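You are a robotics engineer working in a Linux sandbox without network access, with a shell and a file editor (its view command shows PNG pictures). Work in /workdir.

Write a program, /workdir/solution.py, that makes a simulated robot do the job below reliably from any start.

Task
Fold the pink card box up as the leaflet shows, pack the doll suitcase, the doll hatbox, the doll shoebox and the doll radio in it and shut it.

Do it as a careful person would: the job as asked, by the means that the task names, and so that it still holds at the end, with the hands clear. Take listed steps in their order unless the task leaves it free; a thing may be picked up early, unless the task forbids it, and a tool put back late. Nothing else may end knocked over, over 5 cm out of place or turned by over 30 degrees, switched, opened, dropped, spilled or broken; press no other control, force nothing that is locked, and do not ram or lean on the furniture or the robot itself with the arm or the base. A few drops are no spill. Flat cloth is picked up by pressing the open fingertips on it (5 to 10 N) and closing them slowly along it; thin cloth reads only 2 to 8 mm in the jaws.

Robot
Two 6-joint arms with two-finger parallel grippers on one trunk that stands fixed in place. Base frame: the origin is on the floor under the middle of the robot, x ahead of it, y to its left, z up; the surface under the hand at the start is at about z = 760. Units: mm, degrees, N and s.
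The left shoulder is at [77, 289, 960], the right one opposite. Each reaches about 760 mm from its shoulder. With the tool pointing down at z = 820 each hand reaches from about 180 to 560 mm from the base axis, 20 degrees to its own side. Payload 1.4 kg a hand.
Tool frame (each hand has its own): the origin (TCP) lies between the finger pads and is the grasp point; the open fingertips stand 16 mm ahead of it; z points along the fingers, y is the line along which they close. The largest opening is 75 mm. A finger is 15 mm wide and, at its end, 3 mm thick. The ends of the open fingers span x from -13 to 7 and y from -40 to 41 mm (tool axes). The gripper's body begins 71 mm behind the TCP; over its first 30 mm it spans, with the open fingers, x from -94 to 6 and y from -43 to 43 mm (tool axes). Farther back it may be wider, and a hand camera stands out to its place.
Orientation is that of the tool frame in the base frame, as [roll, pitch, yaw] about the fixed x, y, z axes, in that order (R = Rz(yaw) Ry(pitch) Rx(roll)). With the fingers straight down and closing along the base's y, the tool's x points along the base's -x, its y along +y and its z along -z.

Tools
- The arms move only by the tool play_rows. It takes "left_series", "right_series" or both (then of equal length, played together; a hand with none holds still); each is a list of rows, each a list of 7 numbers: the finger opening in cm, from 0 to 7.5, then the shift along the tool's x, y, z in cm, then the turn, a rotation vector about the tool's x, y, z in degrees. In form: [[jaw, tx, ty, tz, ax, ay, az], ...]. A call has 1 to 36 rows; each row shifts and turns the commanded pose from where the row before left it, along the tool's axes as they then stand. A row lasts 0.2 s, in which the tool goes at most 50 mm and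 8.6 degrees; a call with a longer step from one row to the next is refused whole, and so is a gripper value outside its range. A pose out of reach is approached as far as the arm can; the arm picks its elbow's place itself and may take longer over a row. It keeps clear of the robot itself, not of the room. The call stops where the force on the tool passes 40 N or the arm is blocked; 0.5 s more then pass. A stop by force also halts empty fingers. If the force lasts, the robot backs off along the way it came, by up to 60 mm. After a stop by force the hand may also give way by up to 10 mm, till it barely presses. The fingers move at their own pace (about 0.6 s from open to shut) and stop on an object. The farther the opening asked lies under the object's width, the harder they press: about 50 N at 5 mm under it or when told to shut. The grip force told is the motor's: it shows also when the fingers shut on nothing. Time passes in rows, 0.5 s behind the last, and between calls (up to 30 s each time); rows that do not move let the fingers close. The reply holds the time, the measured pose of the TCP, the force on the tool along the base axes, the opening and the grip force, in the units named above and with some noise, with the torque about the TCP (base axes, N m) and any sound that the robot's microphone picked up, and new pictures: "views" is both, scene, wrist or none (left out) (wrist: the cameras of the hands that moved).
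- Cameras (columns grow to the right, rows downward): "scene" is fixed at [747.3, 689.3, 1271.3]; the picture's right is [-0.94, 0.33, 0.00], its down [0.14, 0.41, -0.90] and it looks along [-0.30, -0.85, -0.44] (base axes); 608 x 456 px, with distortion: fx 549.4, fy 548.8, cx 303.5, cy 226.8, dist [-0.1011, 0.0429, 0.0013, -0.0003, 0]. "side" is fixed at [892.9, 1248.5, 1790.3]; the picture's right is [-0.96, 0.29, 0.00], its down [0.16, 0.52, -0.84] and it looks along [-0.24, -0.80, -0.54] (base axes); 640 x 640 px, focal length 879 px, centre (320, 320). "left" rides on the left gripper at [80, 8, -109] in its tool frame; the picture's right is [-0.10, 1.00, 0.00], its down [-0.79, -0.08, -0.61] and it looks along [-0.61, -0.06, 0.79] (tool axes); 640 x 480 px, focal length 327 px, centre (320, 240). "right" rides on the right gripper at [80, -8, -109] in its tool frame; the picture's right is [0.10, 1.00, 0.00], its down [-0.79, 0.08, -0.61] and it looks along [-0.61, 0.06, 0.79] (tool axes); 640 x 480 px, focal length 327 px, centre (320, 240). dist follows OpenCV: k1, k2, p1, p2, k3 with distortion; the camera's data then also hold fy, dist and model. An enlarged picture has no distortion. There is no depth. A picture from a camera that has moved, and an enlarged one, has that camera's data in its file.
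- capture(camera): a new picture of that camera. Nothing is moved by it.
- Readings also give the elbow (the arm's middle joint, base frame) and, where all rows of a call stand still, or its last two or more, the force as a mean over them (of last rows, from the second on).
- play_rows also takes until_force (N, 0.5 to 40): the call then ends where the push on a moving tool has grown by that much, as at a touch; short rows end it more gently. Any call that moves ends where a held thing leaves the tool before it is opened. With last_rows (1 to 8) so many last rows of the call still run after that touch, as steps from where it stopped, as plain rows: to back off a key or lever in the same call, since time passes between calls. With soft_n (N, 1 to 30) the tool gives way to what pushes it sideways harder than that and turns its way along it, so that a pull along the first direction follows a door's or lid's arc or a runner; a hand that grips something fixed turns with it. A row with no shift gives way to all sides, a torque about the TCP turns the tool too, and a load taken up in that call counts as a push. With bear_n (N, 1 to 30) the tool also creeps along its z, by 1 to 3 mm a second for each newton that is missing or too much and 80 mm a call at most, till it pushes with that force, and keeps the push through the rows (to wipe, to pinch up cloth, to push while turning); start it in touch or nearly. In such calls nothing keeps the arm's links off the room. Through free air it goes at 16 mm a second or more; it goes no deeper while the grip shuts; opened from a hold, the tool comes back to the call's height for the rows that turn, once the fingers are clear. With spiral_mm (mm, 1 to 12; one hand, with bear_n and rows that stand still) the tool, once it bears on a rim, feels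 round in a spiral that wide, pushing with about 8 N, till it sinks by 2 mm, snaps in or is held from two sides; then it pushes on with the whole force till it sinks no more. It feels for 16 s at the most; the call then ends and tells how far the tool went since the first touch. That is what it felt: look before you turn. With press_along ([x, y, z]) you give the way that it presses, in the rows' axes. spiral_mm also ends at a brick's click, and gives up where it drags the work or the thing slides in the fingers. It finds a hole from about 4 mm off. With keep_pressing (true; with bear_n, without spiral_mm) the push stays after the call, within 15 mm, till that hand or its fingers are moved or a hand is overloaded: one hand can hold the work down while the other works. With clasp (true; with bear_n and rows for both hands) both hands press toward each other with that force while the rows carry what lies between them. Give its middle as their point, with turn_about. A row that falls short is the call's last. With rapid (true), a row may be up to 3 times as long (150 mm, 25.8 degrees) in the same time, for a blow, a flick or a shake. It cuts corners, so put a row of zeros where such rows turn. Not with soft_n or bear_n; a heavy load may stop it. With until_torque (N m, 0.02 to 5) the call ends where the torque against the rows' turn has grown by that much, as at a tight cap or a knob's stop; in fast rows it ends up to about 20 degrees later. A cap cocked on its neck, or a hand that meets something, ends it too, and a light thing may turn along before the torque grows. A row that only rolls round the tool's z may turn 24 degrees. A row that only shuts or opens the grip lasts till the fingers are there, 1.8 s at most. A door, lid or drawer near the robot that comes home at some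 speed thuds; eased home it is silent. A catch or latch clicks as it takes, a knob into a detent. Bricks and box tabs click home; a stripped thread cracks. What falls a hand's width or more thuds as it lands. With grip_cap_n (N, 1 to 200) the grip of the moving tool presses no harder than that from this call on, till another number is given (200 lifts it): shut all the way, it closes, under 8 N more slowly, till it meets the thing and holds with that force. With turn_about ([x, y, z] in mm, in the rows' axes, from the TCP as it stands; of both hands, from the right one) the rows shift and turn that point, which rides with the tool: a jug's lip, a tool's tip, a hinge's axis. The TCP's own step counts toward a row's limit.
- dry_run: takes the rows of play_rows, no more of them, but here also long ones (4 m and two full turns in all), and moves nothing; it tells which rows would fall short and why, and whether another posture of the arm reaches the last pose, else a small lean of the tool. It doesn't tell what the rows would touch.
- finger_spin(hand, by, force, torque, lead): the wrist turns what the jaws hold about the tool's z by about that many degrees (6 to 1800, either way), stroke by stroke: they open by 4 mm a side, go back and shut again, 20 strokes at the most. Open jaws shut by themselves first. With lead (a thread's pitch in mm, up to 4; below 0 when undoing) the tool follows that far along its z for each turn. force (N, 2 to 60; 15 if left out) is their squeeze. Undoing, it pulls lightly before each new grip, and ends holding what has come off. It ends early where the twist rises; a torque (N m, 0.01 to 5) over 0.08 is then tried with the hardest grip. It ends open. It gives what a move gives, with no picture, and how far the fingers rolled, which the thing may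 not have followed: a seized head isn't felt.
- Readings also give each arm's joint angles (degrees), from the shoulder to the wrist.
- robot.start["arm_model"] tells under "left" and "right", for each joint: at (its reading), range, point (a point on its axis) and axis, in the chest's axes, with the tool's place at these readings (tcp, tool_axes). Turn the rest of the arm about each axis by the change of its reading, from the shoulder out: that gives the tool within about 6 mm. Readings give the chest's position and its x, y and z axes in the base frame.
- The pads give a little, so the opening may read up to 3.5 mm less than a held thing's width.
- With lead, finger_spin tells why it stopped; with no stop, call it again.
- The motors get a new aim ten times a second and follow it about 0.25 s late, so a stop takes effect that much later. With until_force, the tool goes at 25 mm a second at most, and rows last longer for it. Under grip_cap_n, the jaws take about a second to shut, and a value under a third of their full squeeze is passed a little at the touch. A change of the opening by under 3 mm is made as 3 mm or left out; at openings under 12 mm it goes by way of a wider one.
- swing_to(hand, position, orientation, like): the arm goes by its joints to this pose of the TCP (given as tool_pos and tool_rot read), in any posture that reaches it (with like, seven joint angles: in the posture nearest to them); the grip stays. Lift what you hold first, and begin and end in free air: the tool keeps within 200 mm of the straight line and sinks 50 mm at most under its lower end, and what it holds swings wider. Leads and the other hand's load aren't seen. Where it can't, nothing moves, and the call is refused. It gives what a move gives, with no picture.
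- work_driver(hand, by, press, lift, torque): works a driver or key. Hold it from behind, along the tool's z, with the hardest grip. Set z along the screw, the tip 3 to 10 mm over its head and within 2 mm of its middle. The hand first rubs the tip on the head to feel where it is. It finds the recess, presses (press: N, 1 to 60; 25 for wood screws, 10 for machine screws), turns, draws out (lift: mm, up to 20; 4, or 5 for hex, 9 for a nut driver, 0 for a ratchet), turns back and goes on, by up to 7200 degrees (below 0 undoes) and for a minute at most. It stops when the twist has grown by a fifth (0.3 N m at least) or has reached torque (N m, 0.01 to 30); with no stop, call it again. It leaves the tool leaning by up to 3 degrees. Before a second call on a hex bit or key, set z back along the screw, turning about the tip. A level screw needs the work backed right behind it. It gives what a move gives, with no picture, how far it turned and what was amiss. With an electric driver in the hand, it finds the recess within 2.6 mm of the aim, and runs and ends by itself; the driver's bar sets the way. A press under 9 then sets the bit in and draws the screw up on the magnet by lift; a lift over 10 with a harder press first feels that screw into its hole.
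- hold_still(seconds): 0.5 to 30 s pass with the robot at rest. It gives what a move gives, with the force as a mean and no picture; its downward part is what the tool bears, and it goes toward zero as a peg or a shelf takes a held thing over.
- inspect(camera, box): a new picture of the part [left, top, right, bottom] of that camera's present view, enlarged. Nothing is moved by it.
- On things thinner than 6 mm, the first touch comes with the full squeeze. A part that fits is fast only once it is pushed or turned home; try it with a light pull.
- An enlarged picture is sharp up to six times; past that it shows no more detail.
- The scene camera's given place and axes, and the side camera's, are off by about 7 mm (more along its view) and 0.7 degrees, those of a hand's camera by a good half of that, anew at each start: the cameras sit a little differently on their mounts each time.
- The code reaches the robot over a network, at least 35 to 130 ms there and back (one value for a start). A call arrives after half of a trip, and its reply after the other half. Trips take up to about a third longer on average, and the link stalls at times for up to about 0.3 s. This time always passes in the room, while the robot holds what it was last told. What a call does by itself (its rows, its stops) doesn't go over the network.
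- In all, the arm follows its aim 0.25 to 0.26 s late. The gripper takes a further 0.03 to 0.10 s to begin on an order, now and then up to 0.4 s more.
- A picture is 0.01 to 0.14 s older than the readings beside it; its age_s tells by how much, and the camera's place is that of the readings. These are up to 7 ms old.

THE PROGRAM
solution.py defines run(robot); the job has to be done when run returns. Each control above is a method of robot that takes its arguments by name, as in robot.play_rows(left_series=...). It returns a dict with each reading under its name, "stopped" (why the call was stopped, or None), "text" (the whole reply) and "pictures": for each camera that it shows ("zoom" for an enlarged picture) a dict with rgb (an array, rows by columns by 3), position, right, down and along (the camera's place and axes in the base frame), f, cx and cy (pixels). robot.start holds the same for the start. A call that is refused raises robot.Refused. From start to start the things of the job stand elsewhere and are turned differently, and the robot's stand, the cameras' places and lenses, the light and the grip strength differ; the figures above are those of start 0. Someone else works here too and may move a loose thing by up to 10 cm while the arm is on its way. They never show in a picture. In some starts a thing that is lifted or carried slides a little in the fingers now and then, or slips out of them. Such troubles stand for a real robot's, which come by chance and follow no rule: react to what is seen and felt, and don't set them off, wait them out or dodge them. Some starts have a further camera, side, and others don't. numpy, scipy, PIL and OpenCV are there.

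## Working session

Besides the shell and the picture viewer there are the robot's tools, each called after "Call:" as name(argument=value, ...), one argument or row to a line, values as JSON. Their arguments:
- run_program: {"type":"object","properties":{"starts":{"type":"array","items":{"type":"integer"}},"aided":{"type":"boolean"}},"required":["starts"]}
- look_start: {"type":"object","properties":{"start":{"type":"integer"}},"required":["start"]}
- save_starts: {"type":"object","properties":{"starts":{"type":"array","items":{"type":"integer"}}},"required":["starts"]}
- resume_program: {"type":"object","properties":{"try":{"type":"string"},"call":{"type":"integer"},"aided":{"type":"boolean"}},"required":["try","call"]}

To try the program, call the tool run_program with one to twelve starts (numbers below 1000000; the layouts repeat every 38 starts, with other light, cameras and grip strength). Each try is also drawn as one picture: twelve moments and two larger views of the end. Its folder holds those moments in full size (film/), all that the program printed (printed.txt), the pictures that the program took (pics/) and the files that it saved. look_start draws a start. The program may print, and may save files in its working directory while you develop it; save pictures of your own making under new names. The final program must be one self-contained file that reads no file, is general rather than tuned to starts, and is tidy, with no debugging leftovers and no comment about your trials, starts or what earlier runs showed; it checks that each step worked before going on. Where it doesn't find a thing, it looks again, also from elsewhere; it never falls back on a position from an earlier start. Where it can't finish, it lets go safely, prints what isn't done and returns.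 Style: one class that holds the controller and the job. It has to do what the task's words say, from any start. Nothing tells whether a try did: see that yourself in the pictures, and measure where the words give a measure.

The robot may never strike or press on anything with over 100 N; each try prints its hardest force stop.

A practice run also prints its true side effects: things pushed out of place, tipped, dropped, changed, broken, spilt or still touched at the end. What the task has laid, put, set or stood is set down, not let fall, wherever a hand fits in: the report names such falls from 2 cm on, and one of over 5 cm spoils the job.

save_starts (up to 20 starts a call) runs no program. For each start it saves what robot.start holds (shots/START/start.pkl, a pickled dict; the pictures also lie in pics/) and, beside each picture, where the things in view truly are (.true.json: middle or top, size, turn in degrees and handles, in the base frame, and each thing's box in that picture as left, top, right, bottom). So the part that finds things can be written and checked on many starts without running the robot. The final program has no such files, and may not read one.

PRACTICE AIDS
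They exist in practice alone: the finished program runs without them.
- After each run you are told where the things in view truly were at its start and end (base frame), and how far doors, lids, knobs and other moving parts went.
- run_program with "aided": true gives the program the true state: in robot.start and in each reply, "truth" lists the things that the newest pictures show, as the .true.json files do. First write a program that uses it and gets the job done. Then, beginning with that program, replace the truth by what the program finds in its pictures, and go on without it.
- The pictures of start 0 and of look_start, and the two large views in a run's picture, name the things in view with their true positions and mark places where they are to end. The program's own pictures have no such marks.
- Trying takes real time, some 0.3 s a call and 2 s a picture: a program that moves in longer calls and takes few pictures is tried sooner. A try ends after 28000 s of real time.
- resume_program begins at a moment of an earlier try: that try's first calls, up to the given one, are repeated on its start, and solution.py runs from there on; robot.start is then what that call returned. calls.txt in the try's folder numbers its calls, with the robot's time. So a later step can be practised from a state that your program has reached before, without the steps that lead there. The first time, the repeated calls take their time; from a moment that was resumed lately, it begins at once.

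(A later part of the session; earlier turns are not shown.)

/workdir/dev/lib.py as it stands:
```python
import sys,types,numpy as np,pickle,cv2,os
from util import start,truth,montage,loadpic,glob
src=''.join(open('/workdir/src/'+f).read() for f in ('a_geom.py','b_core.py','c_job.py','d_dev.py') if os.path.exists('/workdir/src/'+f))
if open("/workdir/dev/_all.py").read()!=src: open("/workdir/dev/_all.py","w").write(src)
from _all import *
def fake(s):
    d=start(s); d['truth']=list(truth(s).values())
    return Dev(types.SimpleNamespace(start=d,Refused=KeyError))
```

```bash
cd /workdir; ls; wc -l src/*.py | tail -30; cat dev/off.py; cat dev/offall.sh; cat dev/offsum.py
```

```text
dev
m1.png
m2.png
pics
runs
shots
solution.py
src
start0
   839 src/b_core.py
   965 src/c_job.py
   132 src/d_dev.py
    15 src/e1.py
    10 src/e10.py
     6 src/e11.py
    16 src/e12.py
     8 src/e13.py
    39 src/e14.py
    27 src/e15.py
    14 src/e16.py
     6 src/e17.py
    15 src/e18.py
     4 src/e19.py
    43 src/e2.py
    23 src/e20.py
    13 src/e21.py
     5 src/e22.py
    34 src/e23.py
    25 src/e24.py
    43 src/e25.py
    41 src/e26.py
    28 src/e3.py
    30 src/e4.py
    16 src/e5.py
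    16 src/e6.py
    13 src/e7.py
    15 src/e8.py
     6 src/e9.py
  3033 total
"""offline dry run: ideal robot, no physics"""
from lib import *
import _all,sys,time,inspect,traceback
class Ideal:
    Refused=KeyError
    def __init__(s,st):
        s.start=st; s.q={h:np.array(st[h+'_joint angles'])[[0,1,3,4,5,6]] for h in SIDE}; s.w={h:75. for h in SIDE}; s.n=0; s.t=0; s.held={h:0 for h in SIDE}
    def dry_run(s,**k): return {"text":"every row is in reach"}
    def play_rows(s,left_series=None,right_series=None,**k):
        r={'stopped':None,'text':''}; s.n+=1; s.t+=.6+.2*len(left_series or right_series)
        for h,rows in (('left',left_series),('right',right_series)):
            for row in rows or []:
                if row[0]*10>s.held[h]: s.held[h]=0
                s.w[h]=max(row[0]*10,s.held[h])
            s.q[h]=s.c.pending.get(h,s.c.goal[h])
            r[h+'_joint angles']=np.insert(s.q[h],2,0); r[h+'_grip_width']=s.w[h]; r[h+'_contact_force']=[0,0,0]
        return r
class Off(BoxJob):
    verbose=True
    def __init__(c,s):
        d=start(s); r=Ideal(d); super().__init__(r); r.c=c; c.s=s; c.log=[]
        t=truth(s)['pink card box']; c.x[BOX]=[*t['centre'][:2],t['yaw']]
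        h,c.table,c.items=pickle.load(open(f'/workdir/dev/maps/{s}.pkl','rb')); c.field=distance_field(h); c.h=h
        c.t0=time.time()
    def say(c,*a):
        c.log.append(' '.join(map(str,a)))
        if c.verbose: print(*a,flush=True)
    def trace(c,*a):
        if a[0]=='STEP': c.step=a[1]
    def look_around(c):
        for h in SIDE: c.goal[h]=PARK; c.aim[h]=forward(h,PARK); c.robot.q[h]=PARK
        c.reply=c.robot.play_rows(left_series=[[7.5,0,0,0,0,0,0]])
    def look(c,**e):
        c.x[CREASES]=c.angles(**e); c.robot.t+=1
        if e: c.say(f'  {c.step}', 'ok', c.last, f't={c.robot.t:.0f} real {time.time()-c.t0:.0f}')
        if 'inner' in e: c.clicks=2; c.x[CREASES]=c.angles(front=90,top=81,inner=99)
    def glance(c,*a,**e): c.x[CREASES]=c.angles(**e)
    def choose(c,moves,busy=None):
        r=super().choose(moves,busy); c.last=r[0]; return r
    def spot(c,*a,**k): return True
    pending={}
    def play(c,hand,goals,*a):
        c.pending={hand:np.reshape(goals,(-1,6))[-1]}; super().play(hand,goals,*a); c.pending={}
    def clamp(c,hand,jaw,force=200):
        f=inspect.stack()[1].frame.f_locals
        if jaw==0 and hasattr(f.get('move'),'width'): c.robot.held[hand]=f['move'].width
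        return super().clamp(hand,jaw,force)
    def carry(c,moves,t):
        super().carry(moves,t); c.say('  carried',moves[0].item,c.last, f't={c.robot.t:.0f} real {time.time()-c.t0:.0f}')
    def slide(c,poses):
        c.say('  slide from',c.x[BOX],'to',poses[-1],'in',len(poses),f'real {time.time()-c.t0:.0f}'); super().slide(poses)
    def advance(c,groups):
        try: super().advance(groups)
        except Trouble as e: c.say('  TROUBLE',[s.name for s in groups[0]],e); c.nt=getattr(c,'nt',0)+1
        if getattr(c,'nt',0)>2: raise GivenUp('too many troubles')
def setang(c,**k): c.x[CREASES]=c.angles(**k)
def why(c):
    """print why variants fail"""
    def options(hand, move, count):
        r=BoxJob.options(c,hand,move,count)
        q,room=c.joints(hand,move.places,move.axes); ok=np.nonzero(room.min(1)>5)[0][:60]
        print('  opt',hand,len(r[0]),'reach',(room.min(1)>5).sum(),'/',len(room), 'best',r[2][:1])
        if len(r[0])<12 and len(ok):
            for k,(jaw,shape) in enumerate(zip(move.jaws,move.shapes)):
                g=c.gaps(hand,q[ok,k],jaw,shape,skip=('arm',*move.skip))
                bad={n:(round(float(v.max()),1),round(float((v>(-3 if n in move.touch else 1.5)).mean()),2)) for n,v in g.items() if (v>(-3 if n in move.touch else 1.5)).mean()<.5}
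                if bad: print('     key',k,bad)
        elif len(ok)==0: print('     room per key',room.max(0).round(0))
        return r
    c.options=options
def draw(c,extra=()):
    im=cv2.applyColorMap(np.uint8(np.clip(c.h/330,0,1)*255),cv2.COLORMAP_TURBO)[...,::-1].copy(); im[c.table>0]=90; im[:36,73:247]//=2
    im=cv2.resize(im,None,fx=3,fy=3,interpolation=cv2.INTER_NEAREST)
    px=lambda p:np.int32(((p[...,:2]-CORNER[:2])/CELL*3+1)[...,::-1])
    for pose,col in [(c.x[BOX],(255,150,170)),*[(e,(0,255,0)) for e in extra]]:
        fr=c.shape()
        for k,n in enumerate(NAMES):
            o=PANELS[n][3]@fr[0][k][:,:2].T+fr[1][k]; cv2.polylines(im,[px(in_room(np.array([pose]),o)[0])],True,col,1)
    for n,p in c.items.items(): cv2.polylines(im,[px(item_points(n,p))],True,(255,255,0),1)
    for h in SIDE: cv2.circle(im,px(arm_foot(h)).tolist(),5,(255,0,0),-1)
    im=im[570:0:-1,780:90:-1].copy(); cv2.putText(im,str(c.s),(2,22),0,.8,(255,255,255)); return im
def real(run,s,call):
    '''an ideal robot in the state that a real run had'''
    f=glob.glob(f'/workdir/runs/{run}*_start{s}')[0]; c=Off(s%38)
    c.__dict__.update(pickle.load(open(f'{f}/at{call:03d}.pkl','rb'))); c.__dict__.update(pickle.load(open(f'{f}/room.pkl','rb'))); c.field=np.float32(c.field)
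    c.h=(c.field==0).sum(2)*5.; c.h[:40]=0; c.robot.q=dict(c.goal); c.robot.w=dict(c.jaw); c.look_around=lambda:None
    c.reply=c.robot.play_rows(left_series=[[c.jaw['left']/10,0,0,0,0,0,0]]); return c
def whyway(c):
    def bring(ends,margin=10):
        try: return BoxJob.bring(c,ends,margin)
        except Trouble:
            for h,(q,j) in ends.items():
                for tag,qq,jj in (('start',c.reading(h),c.jaw[h]),('end',q,j)):
                    g=c.gaps(h,qq,max(j,c.jaw[h])); print('   way',h,tag,qq.round(),{k:round(float(v)) for k,v in g.items() if v<15})
            raise
    c.bring=bring
if __name__=='__main__':
    for s in map(int,sys.argv[1:]):
        c=Off(s); print('== layout',s,c.x[BOX],flush=True)
        try: c.work()
        except Exception: print(traceback.format_exc()[-1200:])
        pickle.dump((c.x,c.items,c.log),open(f'/tmp/off{s}.pkl','wb'))
#!/bin/bash
export OMP_NUM_THREADS=1 OPENBLAS_NUM_THREADS=1
python -c "import lib"
for s in ${@:-$(seq 0 37)}; do echo $s; done | xargs -P2 -I{} sh -c 'python off.py {} > /tmp/off{}.txt 2>&1'
import re,sys
for s in (map(int,sys.argv[1:]) if sys.argv[1:] else range(38)):
    try: L=open(f'/tmp/off{s}.txt').read().split('\n')
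    except: continue
    o=[]
    for l in L:
        w=l.split()
        if not w: continue
        if w[0]=='slide': x=f'>{w[w.index("in")+1]}'
        elif len(w)>1 and w[1]=='ok': x=w[0][:2]+w[0][-1]*(w[0][-1] in 'LR')
        elif w[0]=='carried': x='P'
        elif w[0]=='TROUBLE': x='!'+l.split(']')[1][5:19].replace(' ','_')
        elif w[0]=='Traceback': x='CRASH'
        elif l.startswith('the box is'): x='DONE'
        else: continue
        if not o or x!=o[-1] or x[0] in 'P>': o.append(x)
    t=re.findall(r't=(\d+) real (\d+)','\n'.join(L))
    print(s,' '.join(o),t[-1] if t else '')
```

```bash
cd /workdir/src; sed -n 1,480p c_job.py
```

```text
    # ------------------------------------------------------------ choosing poses

    def options(self, hand, move, count):
        """The best of a move's variants that this hand can do: their numbers, joint readings and merits."""
        move.axes = np.broadcast_to(move.axes, move.places.shape + (3,))
        q, room = self.joints(hand, move.places, move.axes)
        room = room.min(1)
        merit, reached = move.merit + .3 * np.minimum(room, 18), np.nonzero(room > 5)[0]
        for failed in self.failed[hand]:
            merit -= 7 * np.exp(-((q[:, 1] - failed) ** 2).sum(1) / 40 ** 2)
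        for k, load in getattr(move, 'loads', {}).items():
            extra = self.push(hand, q[reached, k], load)
            give = shift_by(hand, q[reached, k], extra) / GIVE
            merit[reached] -= 12 * np.maximum(give - .8, 0)
            room[reached] *= (give < 1.3) & (joint_room(q[reached, k] + extra) > 2)
        order, slacks = np.argsort(self.random.normal(size=len(room)) * (1 + count / 50) - merit), np.full(len(room), 8.)
        order, found = order[room[order] > 5], np.zeros(0, int)
        for first in range(0, min(len(order), 1500), 4 * count):
            keep = order[first:first + 4 * count]
            for k, (jaw, shape) in enumerate(zip(move.jaws, move.shapes)):
                if len(keep):
                    gaps = self.gaps(hand, q[keep, k], jaw, shape, skip=('arm', *move.skip))
                    slack = np.min([gap for name, gap in gaps.items() if name not in move.touch], 0)
                    slacks[keep] = np.minimum(slacks[keep], slack)
                    keep = keep[(slack > 1.5) & (np.min(list(gaps.values()), 0) > -3)]
            for k, load in getattr(move, 'loads', {}).items():
                keep = keep[self.beam_gap(hand, q[keep, k] + self.push(hand, q[keep, k], load)) > 4]
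            found = np.r_[found, keep]
            if len(found) >= count:
                break
        merit += .5 * (slacks - 8)
        found = found[np.argsort(-merit[found])][:count]
        return found, q[found], merit[found]

    def pins(self, region):
        """A move in which the shut fingers come down between two corners, on flat card or on the front wall's top."""
        axes = self.leans(50, 9000 if region == RIM else 2500)
        spots = np.c_[self.random.uniform(*region, (len(axes), 2)), np.full(len(axes), 51. if region == RIM else 3.)]
        tips = foremost(axes, -Z) + np.outer(-2 * np.sign(axes[:, 2, 1]), Y)
        under = [name for name in NAMES if panel_gap(self.shape(), name, spots).min() < 8 and (region == RIM or abs(self.angle(name)) < 20)]
        merit = -.1 * acos(-axes[:, 2, 2]) - .02 * np.linalg.norm(spots[:, :2] - np.mean(region, 0), axis=1)
        return SimpleNamespace(places=(spots - apply(axes, tips))[:, None] + [30 * Z, 0 * Z], axes=axes[:, None].repeat(2, 1),
                               merit=merit, jaws=[0, 0], touch=('table', *under), skip=(), spot=spots, tip=tips)

    def holds(self, move):
        """Ways to hold the box down in a move's region, while it goes through its shapes."""
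        held = move.shapes[:getattr(move, 'release', None)]
        shapes = [self.shape(), *held[::-max(1, len(held) // 5)]]
        keys, ways = np.minimum(range(len(shapes)), 1), [self.pins(move.region)]
        if self.hold and np.array_equal(np.clip(self.hold.spot[:2], *move.region), self.hold.spot[:2]):
            ways.insert(0, varied(self.hold, merit=np.array([6.]), places=self.hold.places[None], axes=self.hold.axes[None], kept=True))
        return [varied(way, places=way.places[:, keys], axes=way.axes[:, keys], shapes=shapes, jaws=0 * keys, loads={1: move.press})
                for way in ways]

    def card_clear(self, poses, move):
        """For each pose of the box, whether the card that a move raises stays clear of the things around."""
        points, now = np.array([card_points(shape) for shape in move.shapes[::-2]]), card_points(self.shape())
        points = points[points[..., 2] > now[:, 2] + 12][::3]
        return (self.field[cells(in_room(poses, points))] > 0).all(1)

    def choose(self, moves, busy=None):
        """The best hand and variant among some moves, its joint readings, and the other hand's hold if one is needed.
        A busy hand stays where it is."""
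        @lru_cache(None)
        def helps(hand, k):
            ways = [way for way in self.holds(moves[k]) if getattr(way, 'hand', hand) == hand]
            return [(way, *self.options(hand, way, 200 // len(ways))) for way in ways]

        @lru_cache(None)
        def sequels(hand, k):
            return self.options(hand, moves[k].sequel, 60)[1]

        choices, best = [], (-np.inf,)
        for k, move in enumerate(moves):
            for hand in sorted(set(getattr(move, 'hands', SIDE)) - {busy}) * int(self.card_clear(self.x[None, BOX], move)[0]):
                choices += [(merit, hand, k, number, q) for number, q, merit in zip(*self.options(hand, move, 24))]
        for merit, hand, k, number, q in sorted(choices, key=lambda choice: -choice[0]):
            move, other = moves[k], OTHER[hand]
            if not hasattr(move, 'region'):
                if not busy or self.apart(hand, q, max(move.jaws), self.reading(busy), 0).min() > 5:
                    return hand, variant(move, number), q, None
                continue
            if hasattr(move, 'sequel') and (self.apart(hand, q[-2], 0, sequels(other, k), 0).min(1) > 12).sum() < 4:
                continue
            for way, held, held_q, held_merit in helps(other, k):
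                both = merit + held_merit + 4
                if hasattr(move, 'out'):
                    both -= .1 * abs(np.cross(np.reshape(way.spot, (-1, 3))[held] - move.places[number, 1], move.out)[:, 2])
                both = self.side_by_side(hand, move, q, held_q, both, best[0] + 1)
                if both.max(initial=-np.inf) > best[0]:
                    hold = self.hold if hasattr(way, 'kept') else varied(variant(way, held[both.argmax()]), hand=other)
                    best = both.max(), hand, variant(move, number), q, hold
        if len(best) == 1:
            raise OutOfReach('no pose of the arms reaches the place')
        return best[1:]

    def side_by_side(self, hand, move, q, held_q, merit, least):
        """The merits of holds during a move, lowered where the arms come close; holds under the least are ruled out.
        The robot also keeps apart the poses that the arms are sent to in order to push."""
        held_q = np.concatenate([held_q[:, :2], held_q[:, 1:2] + self.push(OTHER[hand], held_q[:, 1:2], move.press)], 1)
        last = getattr(move, 'release', len(q)) - 1
        poses = [(k, q[k], 0) for k in (0, *range(last, 0, -2))] + \
                [(k, q[k] + self.push(hand, q[k], load), 5) for k, load in getattr(move, 'loads', {}).items()]
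        lowered = merit.copy()
        for k, pose, ease in poses:
            rest = lowered > least
            if rest.any():
                apart = (self.apart(hand, pose, move.jaws[k], held_q[rest][:, [1, 2] if k else [0, 0]], 0) + [ease, 5]).min(1)
                lowered[rest] = np.where(apart > 5, np.minimum(lowered[rest], merit[rest] - 4 + .2 * apart), -np.inf)
        return np.where(lowered > least, lowered, -np.inf)

    def arrange(self, moves, busy=None):
        """Chooses a hand and a variant among some moves, holds the box with the other hand if the move asks for
        that, and brings the hand to the move's first pose."""
        hand, move, q, hold = self.choose(moves, busy)
        self.failed[hand].append(q[1])
        self.bent.update(self.unsure)
        ends = {hand: (q[0], move.jaws[0])}
        if hold is None or hold is not self.hold:
            self.unpin()
            if hold:
                ends[hold.hand] = self.joints(hold.hand, hold.places[0], hold.axes[0])[0], 0
                self.failed[hold.hand].append(ends[hold.hand][0])
            elif not busy and self.apart(hand, q, 75, self.reading(OTHER[hand]), 75).min() < 25:
                ends[OTHER[hand]] = PARK, self.jaw[OTHER[hand]]
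        self.bring(ends)
        if not busy:
            self.confirm(*self.unsure)
        if hold:
            self.pin(hold, move.press)
        return hand, move

    def confirm(self, *names):
        """Makes sure that the box and these of its creases are still as they were when a move was planned."""
        pose, angles = self.x[BOX], self.angles()
        quality, _ = self.update(self.snapshots(), [], names)
        if quality < .25 or (abs(self.x[BOX] - pose) > [9, 9, 4]).any() or abs(self.angles() - angles).max() > 12:
            raise Moved("the box isn't as it was")

    def bring(self, ends, margin=10):
        """Takes the hands to their joint readings and openings, one after the other, parking one if it is in the way."""
        orders = [[(hand, *ends[hand]) for hand in order] for order in permutations(ends)]
        parked = {hand: (hand, PARK, self.jaw[hand]) for hand in ends}
        orders += [[parked[order[-1][0]], *order] for order in orders] + \
                  [[parked[step[0]] for step in order] + order for order in orders if len(order) > 1]
        for tries, order in product((0, 60, 400), orders):
            state, ways = {hand: (self.reading(hand), self.opening(hand)) for hand in SIDE}, []
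            for hand, end, jaw in order:
                ways.append(self.way_between(hand, state[hand][0], end, max(jaw, state[hand][1]), margin, state[OTHER[hand]], tries))
                state[hand] = end, jaw
                if ways[-1] is None:
                    break
            else:
                for (hand, _, jaw), way in zip(order, ways):
                    self.travel(hand, way, jaw)
                return
        raise Trouble('the arms find no free way')

    def pin(self, hold, press):
        """Presses the box on the table with a force."""
        hand, place, tip = hold.hand, hold.places[1], hold.tip
        if not self.hold:
            place = place + self.lead(hand, [place + 9 * Z], [0 * Z], tip) * [1, 1, .5]
            self.follow(hand, [place - Z] * 3, forces=[-2 * Z, press * Z * .6, press], tip=tip, step=6)
        if np.linalg.norm(self.force[hand] - press) > 1:
            self.follow(hand, self.tool(hand, self.goal[hand])[0], forces=press, tip=tip)
        self.hold, hold.press = hold, press
        if self.point(hand, tip)[2] < hold.spot[2] - 14 + .7 * press[2]:
            raise Trouble('the fingers slipped off the wall')

    def unpin(self):
        hold, self.hold = self.hold, None
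        if hold:
            place = self.tool(hold.hand, self.goal[hold.hand])[0]
            self.follow(hold.hand, [place, place + 33 * Z], tip=hold.tip, step=9)

    # ------------------------------------------------------------ folding

    def upright(self, across, lean, pitch=35, count=1500):
        """Tool axes whose fingers close along a level direction and lean toward it, and the finger on that side."""
        side = self.random.choice([-1., 1.], count)
        y = np.outer(side, across)
        pitches = self.random.uniform(-pitch, pitch, count)
        axes = about(np.cross(Z, across), self.random.uniform(*lean, count)) @ about(across, pitches) @ \
            np.stack([np.cross(y, -Z), y, 0 * y - Z], -1)
        return axes, side, -.1 * abs(pitches)

    def edge_stroke(self, name, top, press=0, back=30):
        """A move in which the outer finger's pad leads a panel's free edge from the table up and over. Then it goes back
        beyond the upright; from 27 mm on, the inner finger draws the panel with it."""
        (_, point, axis, *_), (length, along, region) = PANELS[name], STROKES[name]
        out, angles = np.cross(Z, axis), np.r_[0, 0, np.linspace(np.clip(self.angle(name), 8, 60), 78, 6), 90, 103, 120, 135, 150, 176]
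        angles = np.r_[angles[angles < top - 4], top]
        axes, side, merit = self.upright(out, (4, 8))
        jaws = np.interp(angles, [45, 90], [60, 30])
        tips = foremost(axes, -Z)[:, None] + np.multiply.outer(np.outer(side, jaws / 2), Y)
        shift = self.random.uniform(*along, len(axes))
        radial, normal = (np.outer(f(angles), out) + np.outer(g(angles), Z) for f, g in ((cos, sin), (sin, lambda a: -cos(a))))
        path = point + 1.5 * normal + radial * np.where(angles < 82, length, length - 11)[:, None] \
            - np.outer(np.where(angles < 82, np.minimum(length * sin(angles), 7 + angles / 10), 0), Z + .1 * out)
        path[:2] += [5 * out + 30 * Z, 5 * out]
        return SimpleNamespace(places=path + np.outer(shift, abs(axis))[:, None] - apply(axes[:, None], tips), axes=axes[:, None],
                               jaws=jaws, tips=tips, shapes=[self.shape()] * 2 + [self.shape(**{name: a}) for a in angles[2:]],
                               merit=merit - .03 * abs(shift - np.mean(along)), touch=('table', PANELS[name][0], 'base'),
                               skip=[other for other in NAMES if name in carriers(other)], angles=angles[2:], out=out, length=length,
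                               name=name, region=region, press=TORQUE / length * out - 24 * Z, squash=press, back=back,
                               loads={1: -2.1 * TORQUE / length * out, 4: -2 * TORQUE / length * out, -1: -.8 * press * Z})

    def lift_edge(self, hand, move):
        """Lifts a panel that lies flat by the friction of a fingertip on its edge."""
        out, tip, length, angle, force = move.out, move.tips[0], move.length, 0, np.linalg.norm(move.loads[1])
        self.follow(hand, move.places[1] - [0 * Z, Z], move.axes[1], forces=[0 * Z, -2.5 * Z], tip=tip, step=5)
        self.follow(hand, self.stay(hand), forces=-force * out - 2 * Z, tip=tip)
        start, hinge = self.stay(hand), self.point(hand, tip) - length * out
        for goal in range(12, 80, 9):
            ahead, along, normal = about(np.cross(out, Z), np.array([goal, angle + 4, angle + 94])) @ out
            self.follow(hand, start + length * (ahead - out), forces=TORQUE / length * min(angle / 14 + .5, 1) * normal - force * along, tip=tip, step=2)
            spoke = self.point(hand, tip) - hinge
            angle = atan2(spoke[2], spoke @ out)
            if angle > 34 or spoke @ along < length - 12:
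                break
        self.follow(hand, [self.stay(hand) + 6 * Z, move.places[0] + 20 * Z + 4 * out], move.axes[1], tip=tip, step=6)

    def squash(self, hand, move):
        """Presses a panel that leans inward as far down as it goes, by force and not by way."""
        tip, axes = move.tips[-1], move.axes[-1]
        for share in (.3, .5, .75, 1, 1, 1):
            spoke = self.point(hand, tip) - PANELS[move.name][1]
            angle = 90 + atan2(-spoke @ move.out, spoke[2])
            spot = self.point(hand, tip) + (move.length - 14 - np.hypot(spoke @ move.out, spoke[2])) * (cos(angle) * move.out + sin(angle) * Z)
            slant = min(angle + 20, 170)
            self.follow(hand, spot - axes @ tip, axes, forces=max(share * move.squash, 8) * (cos(slant) * Z - sin(slant) * move.out), tip=tip)
< truncated lines 234-264 >
... - self.point(hand, tip)
                if along_force:
                    miss = unit(force) * (miss @ unit(force))
                self.trace('miss', miss)
                offset = offset + .8 * np.clip(miss, -10, 10)
                if np.linalg.norm(miss) < (3 if k == len(places) - 1 else 8):
                    break
        return offset

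    def grip(self, name, shapes, slant=55, opening=36, pivot=False, count=2500, **more):
        """A move in which the fingers come over a wall's edge, take it by its faces and go with it through these shapes.
        With pivot, the wall may do some of its turning between the pads."""
        (ends, inward), k, side = GRIPS[name], NUMBER[name], self.random.choice([-1., 1.], count)
        slants, share = self.random.uniform(-slant, slant, count), self.random.random(count)
        y, z = np.outer(side, Z), apply(about(Z, slants), inward)
        axes, shapes = np.stack([np.cross(y, z), y, z], -1), [self.shape()] * 2 + shapes
        turns, shifts = np.array([s[0][k] for s in shapes]), np.array([s[1][k] for s in shapes])
        places = (ends[0] + np.outer(share, np.subtract(ends[1], ends[0])))[:, None] - np.eye(len(shapes))[0, :, None] * 45 * z[:, None]
        slip = pivot * self.random.random(count)
        swings = turn(np.multiply.outer(-slip, turn_of(turns @ turns[0].T))) @ turns if pivot else turns
        return SimpleNamespace(places=apply(turns, places) + shifts, axes=swings @ axes[:, None], shapes=shapes,
                               jaws=[opening] * 2 + [3] * (len(shapes) - 2), merit=-.06 * abs(slants) - 2 * abs(share - .5) - 3 * slip,
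                               touch=(), skip=(name, 'top', 'inner', 'earL', 'earR') if name == 'front' else (name,), **more)

    def take(self, hand, move, force=200):
        self.follow(hand, move.places[1], move.axes[1], step=7)
        return self.clamp(hand, 0, force)

    def let_go(self, hand, opening=36, way=45):
        place, axes = self.tool(hand, self.goal[hand])
        self.clamp(hand, opening)
        self.follow(hand, place - way * axes[:, 2], step=8)

    def ajar_moves(self, name, tries):
        """Moves that bend a crease of flat card: the rest of the blank is tipped up by a wall that stands while
        the panel is held down, or a fingertip lifts the panel's edge."""
        (region, walls), top, moves = TIPPING[name], min(46 + 6 * tries, 64), []
        shapes = [self.shape(name, **{name: a}) for a in np.linspace(0, top, 5)[1:]]
        for move in [self.grip(wall, shapes, 45) for wall in walls if self.angle(wall) > 70]:
            lever = np.linalg.norm(move.places[:, 3] - move.places[:, 2], axis=1) / np.radians(top / 4)
            moves.append(varied(move, name=name, region=region, press=-22 * Z, action=self.tip, lever=lever,
                                merit=move.merit - .15 * np.maximum(min(100, lever.max()) - lever, 0)))
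        if name in STROKES and (name.startswith('side') or tries > 1):
            move = self.edge_stroke(name, 45)
            push = -min(3 + .4 * tries, 4) * TORQUE / move.length * move.out
            moves.append(varied(move, action=self.lift_edge, merit=move.merit - 12, loads={1: push, -1: push}, press=move.press - 3 * Z))
        return moves

    def tip(self, hand, move):
        self.take(hand, move)
        self.follow(hand, move.places[2:], move.axes[2:], forces=(.5 + TORQUE / move.lever) * unit(np.diff(move.places[1:], axis=0)), step=6)
        self.follow(hand, move.places[-2:0:-1], move.axes[-2:0:-1], step=8)
        self.let_go(hand)
        self.unpin()

    def set_ajar(self, moves, _):
        """Bends a panel's crease so far that it stays off the table."""
        hand, move = self.arrange(moves)
        move.action(hand, move)
        self.look(**{move.name: 10})

    def touching(self, name, spots, shapes, axes, side=0):
        """Where a fingertip is when its finger just touches a panel's outer face, over these spots of the panel and
        in these shapes, and the points of the panel that it touches. Side names the finger, or is 0 for both."""
        balls, k = hand_balls(0), NUMBER[name]
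        finger = balls[(balls[:, 3] == 0) & (balls[:, 2] > -46), :3] - TIP
        mine = np.outer(np.broadcast_to(side, len(axes)), finger[:, 1]) >= 0
        axes, tips, contacts = np.broadcast_to(axes, (len(axes), len(shapes), 3, 3)), [], []
        for i, ((x, y, gap), (turns, shifts)) in enumerate(zip(spots, shapes)):
            flat = finger @ np.swapaxes(axes[:, i], 1, 2) @ turns[k] + [x, y, 0]
            first = np.where((outside(name, flat) < 0) & mine, flat[..., 2], -99).argmax(1)
            contacts.append(flat[np.arange(len(flat)), first])
            tips.append(turns[k] @ [x, y, 0] + shifts[k] - np.outer(contacts[-1][:, 2] + gap, turns[k][:, 2]))
        return np.stack(tips, 1), np.stack(contacts, 1)

    def ear_move(self, name):
        """A move that swings an ear in and pinches it on its side. Unless the other ear props the side, it is
        pushed near its foot, or the side would tip in and the ear's corner catch on the floor."""
        (sx, sy), wall, start = np.sign(PANELS[name][3][0]), PANELS[name][0], min(self.angle(name), 70)
        propped = max(self.angle(ear + name[-1]) for ear in ('ear', 'rear') if ear != name[:-1]) > 70
        angles = np.r_[start, start, [a for a in (-20, 5, 30, 55, 80, 105, 130, 155, 180) if a > start + 5]]
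        heights = np.interp(angles, [80, 130], [28 if propped else 18, 33])
        spots = np.c_[sx * (96.5 + heights), sy * np.interp(angles, [55, 130], [114, 104]), np.r_[12, 12, 0 * angles[3:], -6]]
        shapes = [self.shape(**{name: a, wall: np.interp(a, [30, 105], [88, 92])}) for a in angles]
        axes, side, merit = self.upright(-sx * X, (0, 0), 45, 2000)
        twist = self.random.uniform(-1, 1, (len(axes), 3)) * [20, 25, 50] * self.random.random((len(axes), 1))
        axes = turn(twist[:, None] * np.interp(angles, [30, 105], [1, 0])[:, None]) @ axes[:, None]
        tips, contacts = self.touching(name, spots, shapes, axes, side)
        high, far = (abs(contacts[..., :2]) - [96.5, 68.3]).T
        tipping = (high / np.maximum(far, 1))[(angles > 0) & (angles < 100)].mean(0)
        merit = .6 * merit - (4 if propped else 20) * tipping - .02 * np.linalg.norm(twist, axis=1)
        jaws = np.clip(98 - sx * tips[..., 0] + np.interp(angles, [30, 55, 80, 180], [-50, -20, 12, -4]), 0, 75)
        places = tips - apply(axes, finger_tip(side[:, None], jaws))
        places[:, 0] += (68 - heights[0]) * Z
        forces = 2 * np.c_[-sx * cos(angles), -sy * sin(angles), 0 * angles] * (angles < 170)[:, None]
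        return SimpleNamespace(places=places, axes=axes, openings=jaws, jaws=np.median(jaws, 0), shapes=shapes, merit=merit,
                               touch=(wall,), skip=(name,), forces=forces, name=name, propped=propped,
                               region=np.add(((-70, -75), (70, 75)), (0, 25 * sy)).tolist(), press=-20 * Z)

    def fold_ear(self, moves, _):
        """Folds an ear so far that it springs back to square."""
        hand, move = self.arrange(moves)
        self.follow(hand, move.places[1], move.axes[1], move.openings[1], step=9)
        self.follow(hand, move.places[2:], move.axes[2:], move.openings[2:], move.forces[2:], step=6)
        place = move.places[-1] * [0, 1, 1] + np.sign(move.places[-1, 0]) * (89 if move.propped else 96) * X
        self.follow(hand, [place, place + 36 * Z], jaws=12, step=6)
        self.look(**{move.name: 90})

    def steer(self, hand, move, keys):
        """Follows some of a move's poses one by one, and learns how much of its forces the card really takes."""
        forces, share = move.forces, 1
        for k in keys:
            self.follow(hand, move.places[k], move.axes[k], move.jaws[k], share * forces[k], step=5)
            (place, axes), (goal, goal_axes) = self.tool(hand), self.tool(hand, self.goal[hand])
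            aside, aside_axes = self.tool(hand, self.goal[hand] + self.push(hand, self.goal[hand], forces[k]))
            ahead, given = (forces[k] @ (p + a @ TIP - goal - goal_axes @ TIP) for p, a in ((place, axes), (aside, aside_axes)))
            share = np.clip(share - .8 * ahead / given, .5, 1.7)
            self.trace('share', share)

    def roll_move(self):
        """A move in which one fingertip stands the front wall up and rolls its top and the inner wall over the
        ears, while the other finger comes down outside the front wall. A wall that has been rolled before is
        stood up by the outer finger. A key holds the inner fingertip's y and z, the opening, the lean, three creases
        and the force along y and z."""
        axes, side, merit = self.upright(-Y, (-3, 3), 25)
        keys, bends = [], (self.angle('top'), self.angle('inner'))
        curl, steep = sum(bends), np.interp(sum(bends), [55, 100], [40, 20])
        slope = np.array([cos(steep), sin(steep)])
        for a in np.linspace(min(self.angle('front') + .5 * curl * (curl < 30), 50), 88, 6):
            force = np.interp(a, [15, 45], [5.5, 2]), np.interp(a, [15, 45, 88], [1.5, .6, 0])
            if curl < 30:
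                keys.append((-75.5 - 101.4 * cos(a), max(101.4 * sin(a) - np.interp(a, [40, 88], [13, 22]), 2), 0, 12, a, 0, 0, *force))
            elif curl < 55:
                keys.append((*self.on_panel('inner', -152, 2, front=a)[1:], 0, 12, a, *bends, *force))
            else:
                keys.append((*75 * slope + [-73 - 52 * cos(a), 48 * sin(a) - 5], 75, steep, a, *bends, 4, 0))
        for least, room, lean in ((25, -20, 14), (45, 0, 16), (65, 15, 18), (85, 18, 20), (105, 12, 20), (118, 2, 14)):
            a = np.clip(curl, least, 118)
            top = min(a - 12, 90)
            _, y, z = self.on_panel('inner', -154.4, 2 * (a < 90), front=90, top=top, inner=a - top)
            keys.append((y, z, max(y + 73 + room, 0) / cos(lean), lean, 90, top, a - top, 5 * max(cos(a), 0), -np.interp(a, [85, 118], [5.5, 8]) * sin(a)))
            if curl >= 55 and least < 80:
                keys[-1] = (*52 * slope + [-73, 44], 52, steep, 90, *bends, 4, 0)
        y, z, *rest = keys[0]
        keys = np.array([(y - 14, z + 35 + 15 * (curl > 30), *rest), (y - 14, z, *rest), *keys, (-39, 22, 34, 4, 90, 90, 48, 2, -8),
                         (-39, 5, 34, 0, 90, 90, 56, 2, -7), (-39, 75, 34, 0, 90, 90, 90, 0, 0)])
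        axes = about(X, keys[:, 3]) @ axes[:, None]
        tips = foremost(axes[:, -1], -Z)[:, None] - np.multiply.outer(np.outer(side, keys[:, 2] / 2), Y)
        shift = self.random.uniform(-45, 45, len(axes))
        places = np.c_[0 * keys[:, 0], keys[:, :2]] + np.outer(shift, X)[:, None] - apply(axes, tips)
        return SimpleNamespace(places=places, axes=axes, jaws=keys[:, 2], merit=1.5 * merit - .05 * abs(shift), touch=('table',),
                               shapes=[self.shape(front=a, top=b, inner=c) for a, b, c in keys[:, 4:7]], skip=('front', 'top', 'inner'),
                               forces=np.c_[0 * keys[:, 0], keys[:, 7:]], seat=places[:, -1] - [0, 11.5, 75], loads={12: -8 * Z, -2: -25 * Z},
                               region=((-70, 25 if curl >= 55 else 5), (70, 60)), press=-22 * Z)

    def roll_front(self, moves, _):
        """Rolls the front wall over the ears and seats its tabs."""
        hand, move = self.arrange(moves)
        if hasattr(move, 'forces'):
            self.follow(hand, move.places[1], move.axes[1], step=7)
            self.follow(hand, move.places[2:8], move.axes[2:8], move.jaws[2:8], move.forces[2:8], step=6)
            self.x[CREASES] = self.angles(front=85)
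            self.update(self.snapshots(), ['front'], [])
            if self.angle('front') < 55:
                raise Trouble("the front wall didn't come up")
            self.steer(hand, move, range(8, 13))
            self.follow(hand, move.places[13:16], move.axes[13:16], move.jaws[13:16], move.forces[13:16])
        self.seat_tabs(hand, move.seat)

    def seat_tabs(self, hand, seat):
        """Pinches the inner wall against the front wall and draws it down with a light grip, until its tabs click.
        At the seat the fingertips would stand on the table between the two."""
        for height in (14, 8, 18, 12):
            self.follow(hand, seat + [0, 8, height])
            self.trace('pinch', self.clamp(hand, 0))
            if self.opening(hand) < 11.3:
                break
            self.clamp(hand, self.opening(hand) + 18)
        for grip in (12, 12, 15, 10):
            if self.clicks > 1 or not 6 < self.clamp(hand, 0) < 13:
                break
            self.clamp(hand, 0, grip)
            with suppress(Stopped):
                self.follow(hand, [self.stay(hand)] * 3, forces=np.outer([-8, -16, -25], Z))
            self.follow(hand, self.stay(hand))
            if self.clicks < 2:
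                self.clamp(hand, 15)
                self.lead(hand, [seat + 20 * Z], [0 * Z], TIP)
        self.clamp(hand, self.opening(hand) + 19)
        self.follow(hand, seat + [[0, 2, 16], [0, 0, 70]], step=6)
        self.look(**dict(front=90, top=81, inner=99, earL=90, earR=90, sideL=91, sideR=91) if self.clicks > 1 else dict(front=55, top=55, inner=62))

    def tab_move(self):
        """A move in which the fingers come down on both sides of the rolled front wall."""
        axes, _, merit = self.upright(-Y, (-3, 3), 30)
        shift = self.random.uniform(-40, 40, len(axes))
        seats = np.outer(shift, X) - 67.5 * Y - apply(axes, foremost(axes, -Z))
        return SimpleNamespace(places=seats[:, None] + [[0, 8, 80], [0, 8, 6]], axes=axes[:, None], jaws=[36, 36], shapes=[self.shape()] * 2,
                               seat=seats, loads={1: -23 * Z}, merit=merit - .05 * abs(shift), touch=('base',), skip=('front', 'top', 'inner', 'earL', 'earR'))

    def prods(self, direction, least, best, count=4000):
        """Tool axes in which the shut fingers' tip goes ahead in a level direction, with the tip, the lean of the
        fingers' leading face and a merit."""
        axes, balls = self.leans(58, count), hand_balls(0)
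        tips = foremost(axes, unit(direction - .5 * Z))
        above = (balls[(balls[:, 3] == 0) & (balls[:, 2] < -10), :3] - tips[:, None]) @ np.swapaxes(axes, 1, 2)
        lean = atan2(-above @ direction, above[..., 2]).min(1)
        good = (lean > least) & (above[..., 2].min(1) > 0)
        return axes[good], tips[good], lean[good], -.08 * abs(lean[good] - best) - .06 * acos(-axes[good, 2, 2])

    def back_moves(self, top=88):
        """Moves that lift the lid by a wing."""
        shapes = [self.shape(back=a, lid=6) for a in np.linspace(self.angle('back'), top, 7)[1:]]
        return [self.grip(name, shapes, 50, pivot=True, region=MIDDLE, press=-16 * Z) for name in ('wingL', 'wingR')]

    def break_back(self, moves, _):
        """Lifts the lid and lets it come back, so that it stays ajar."""
```

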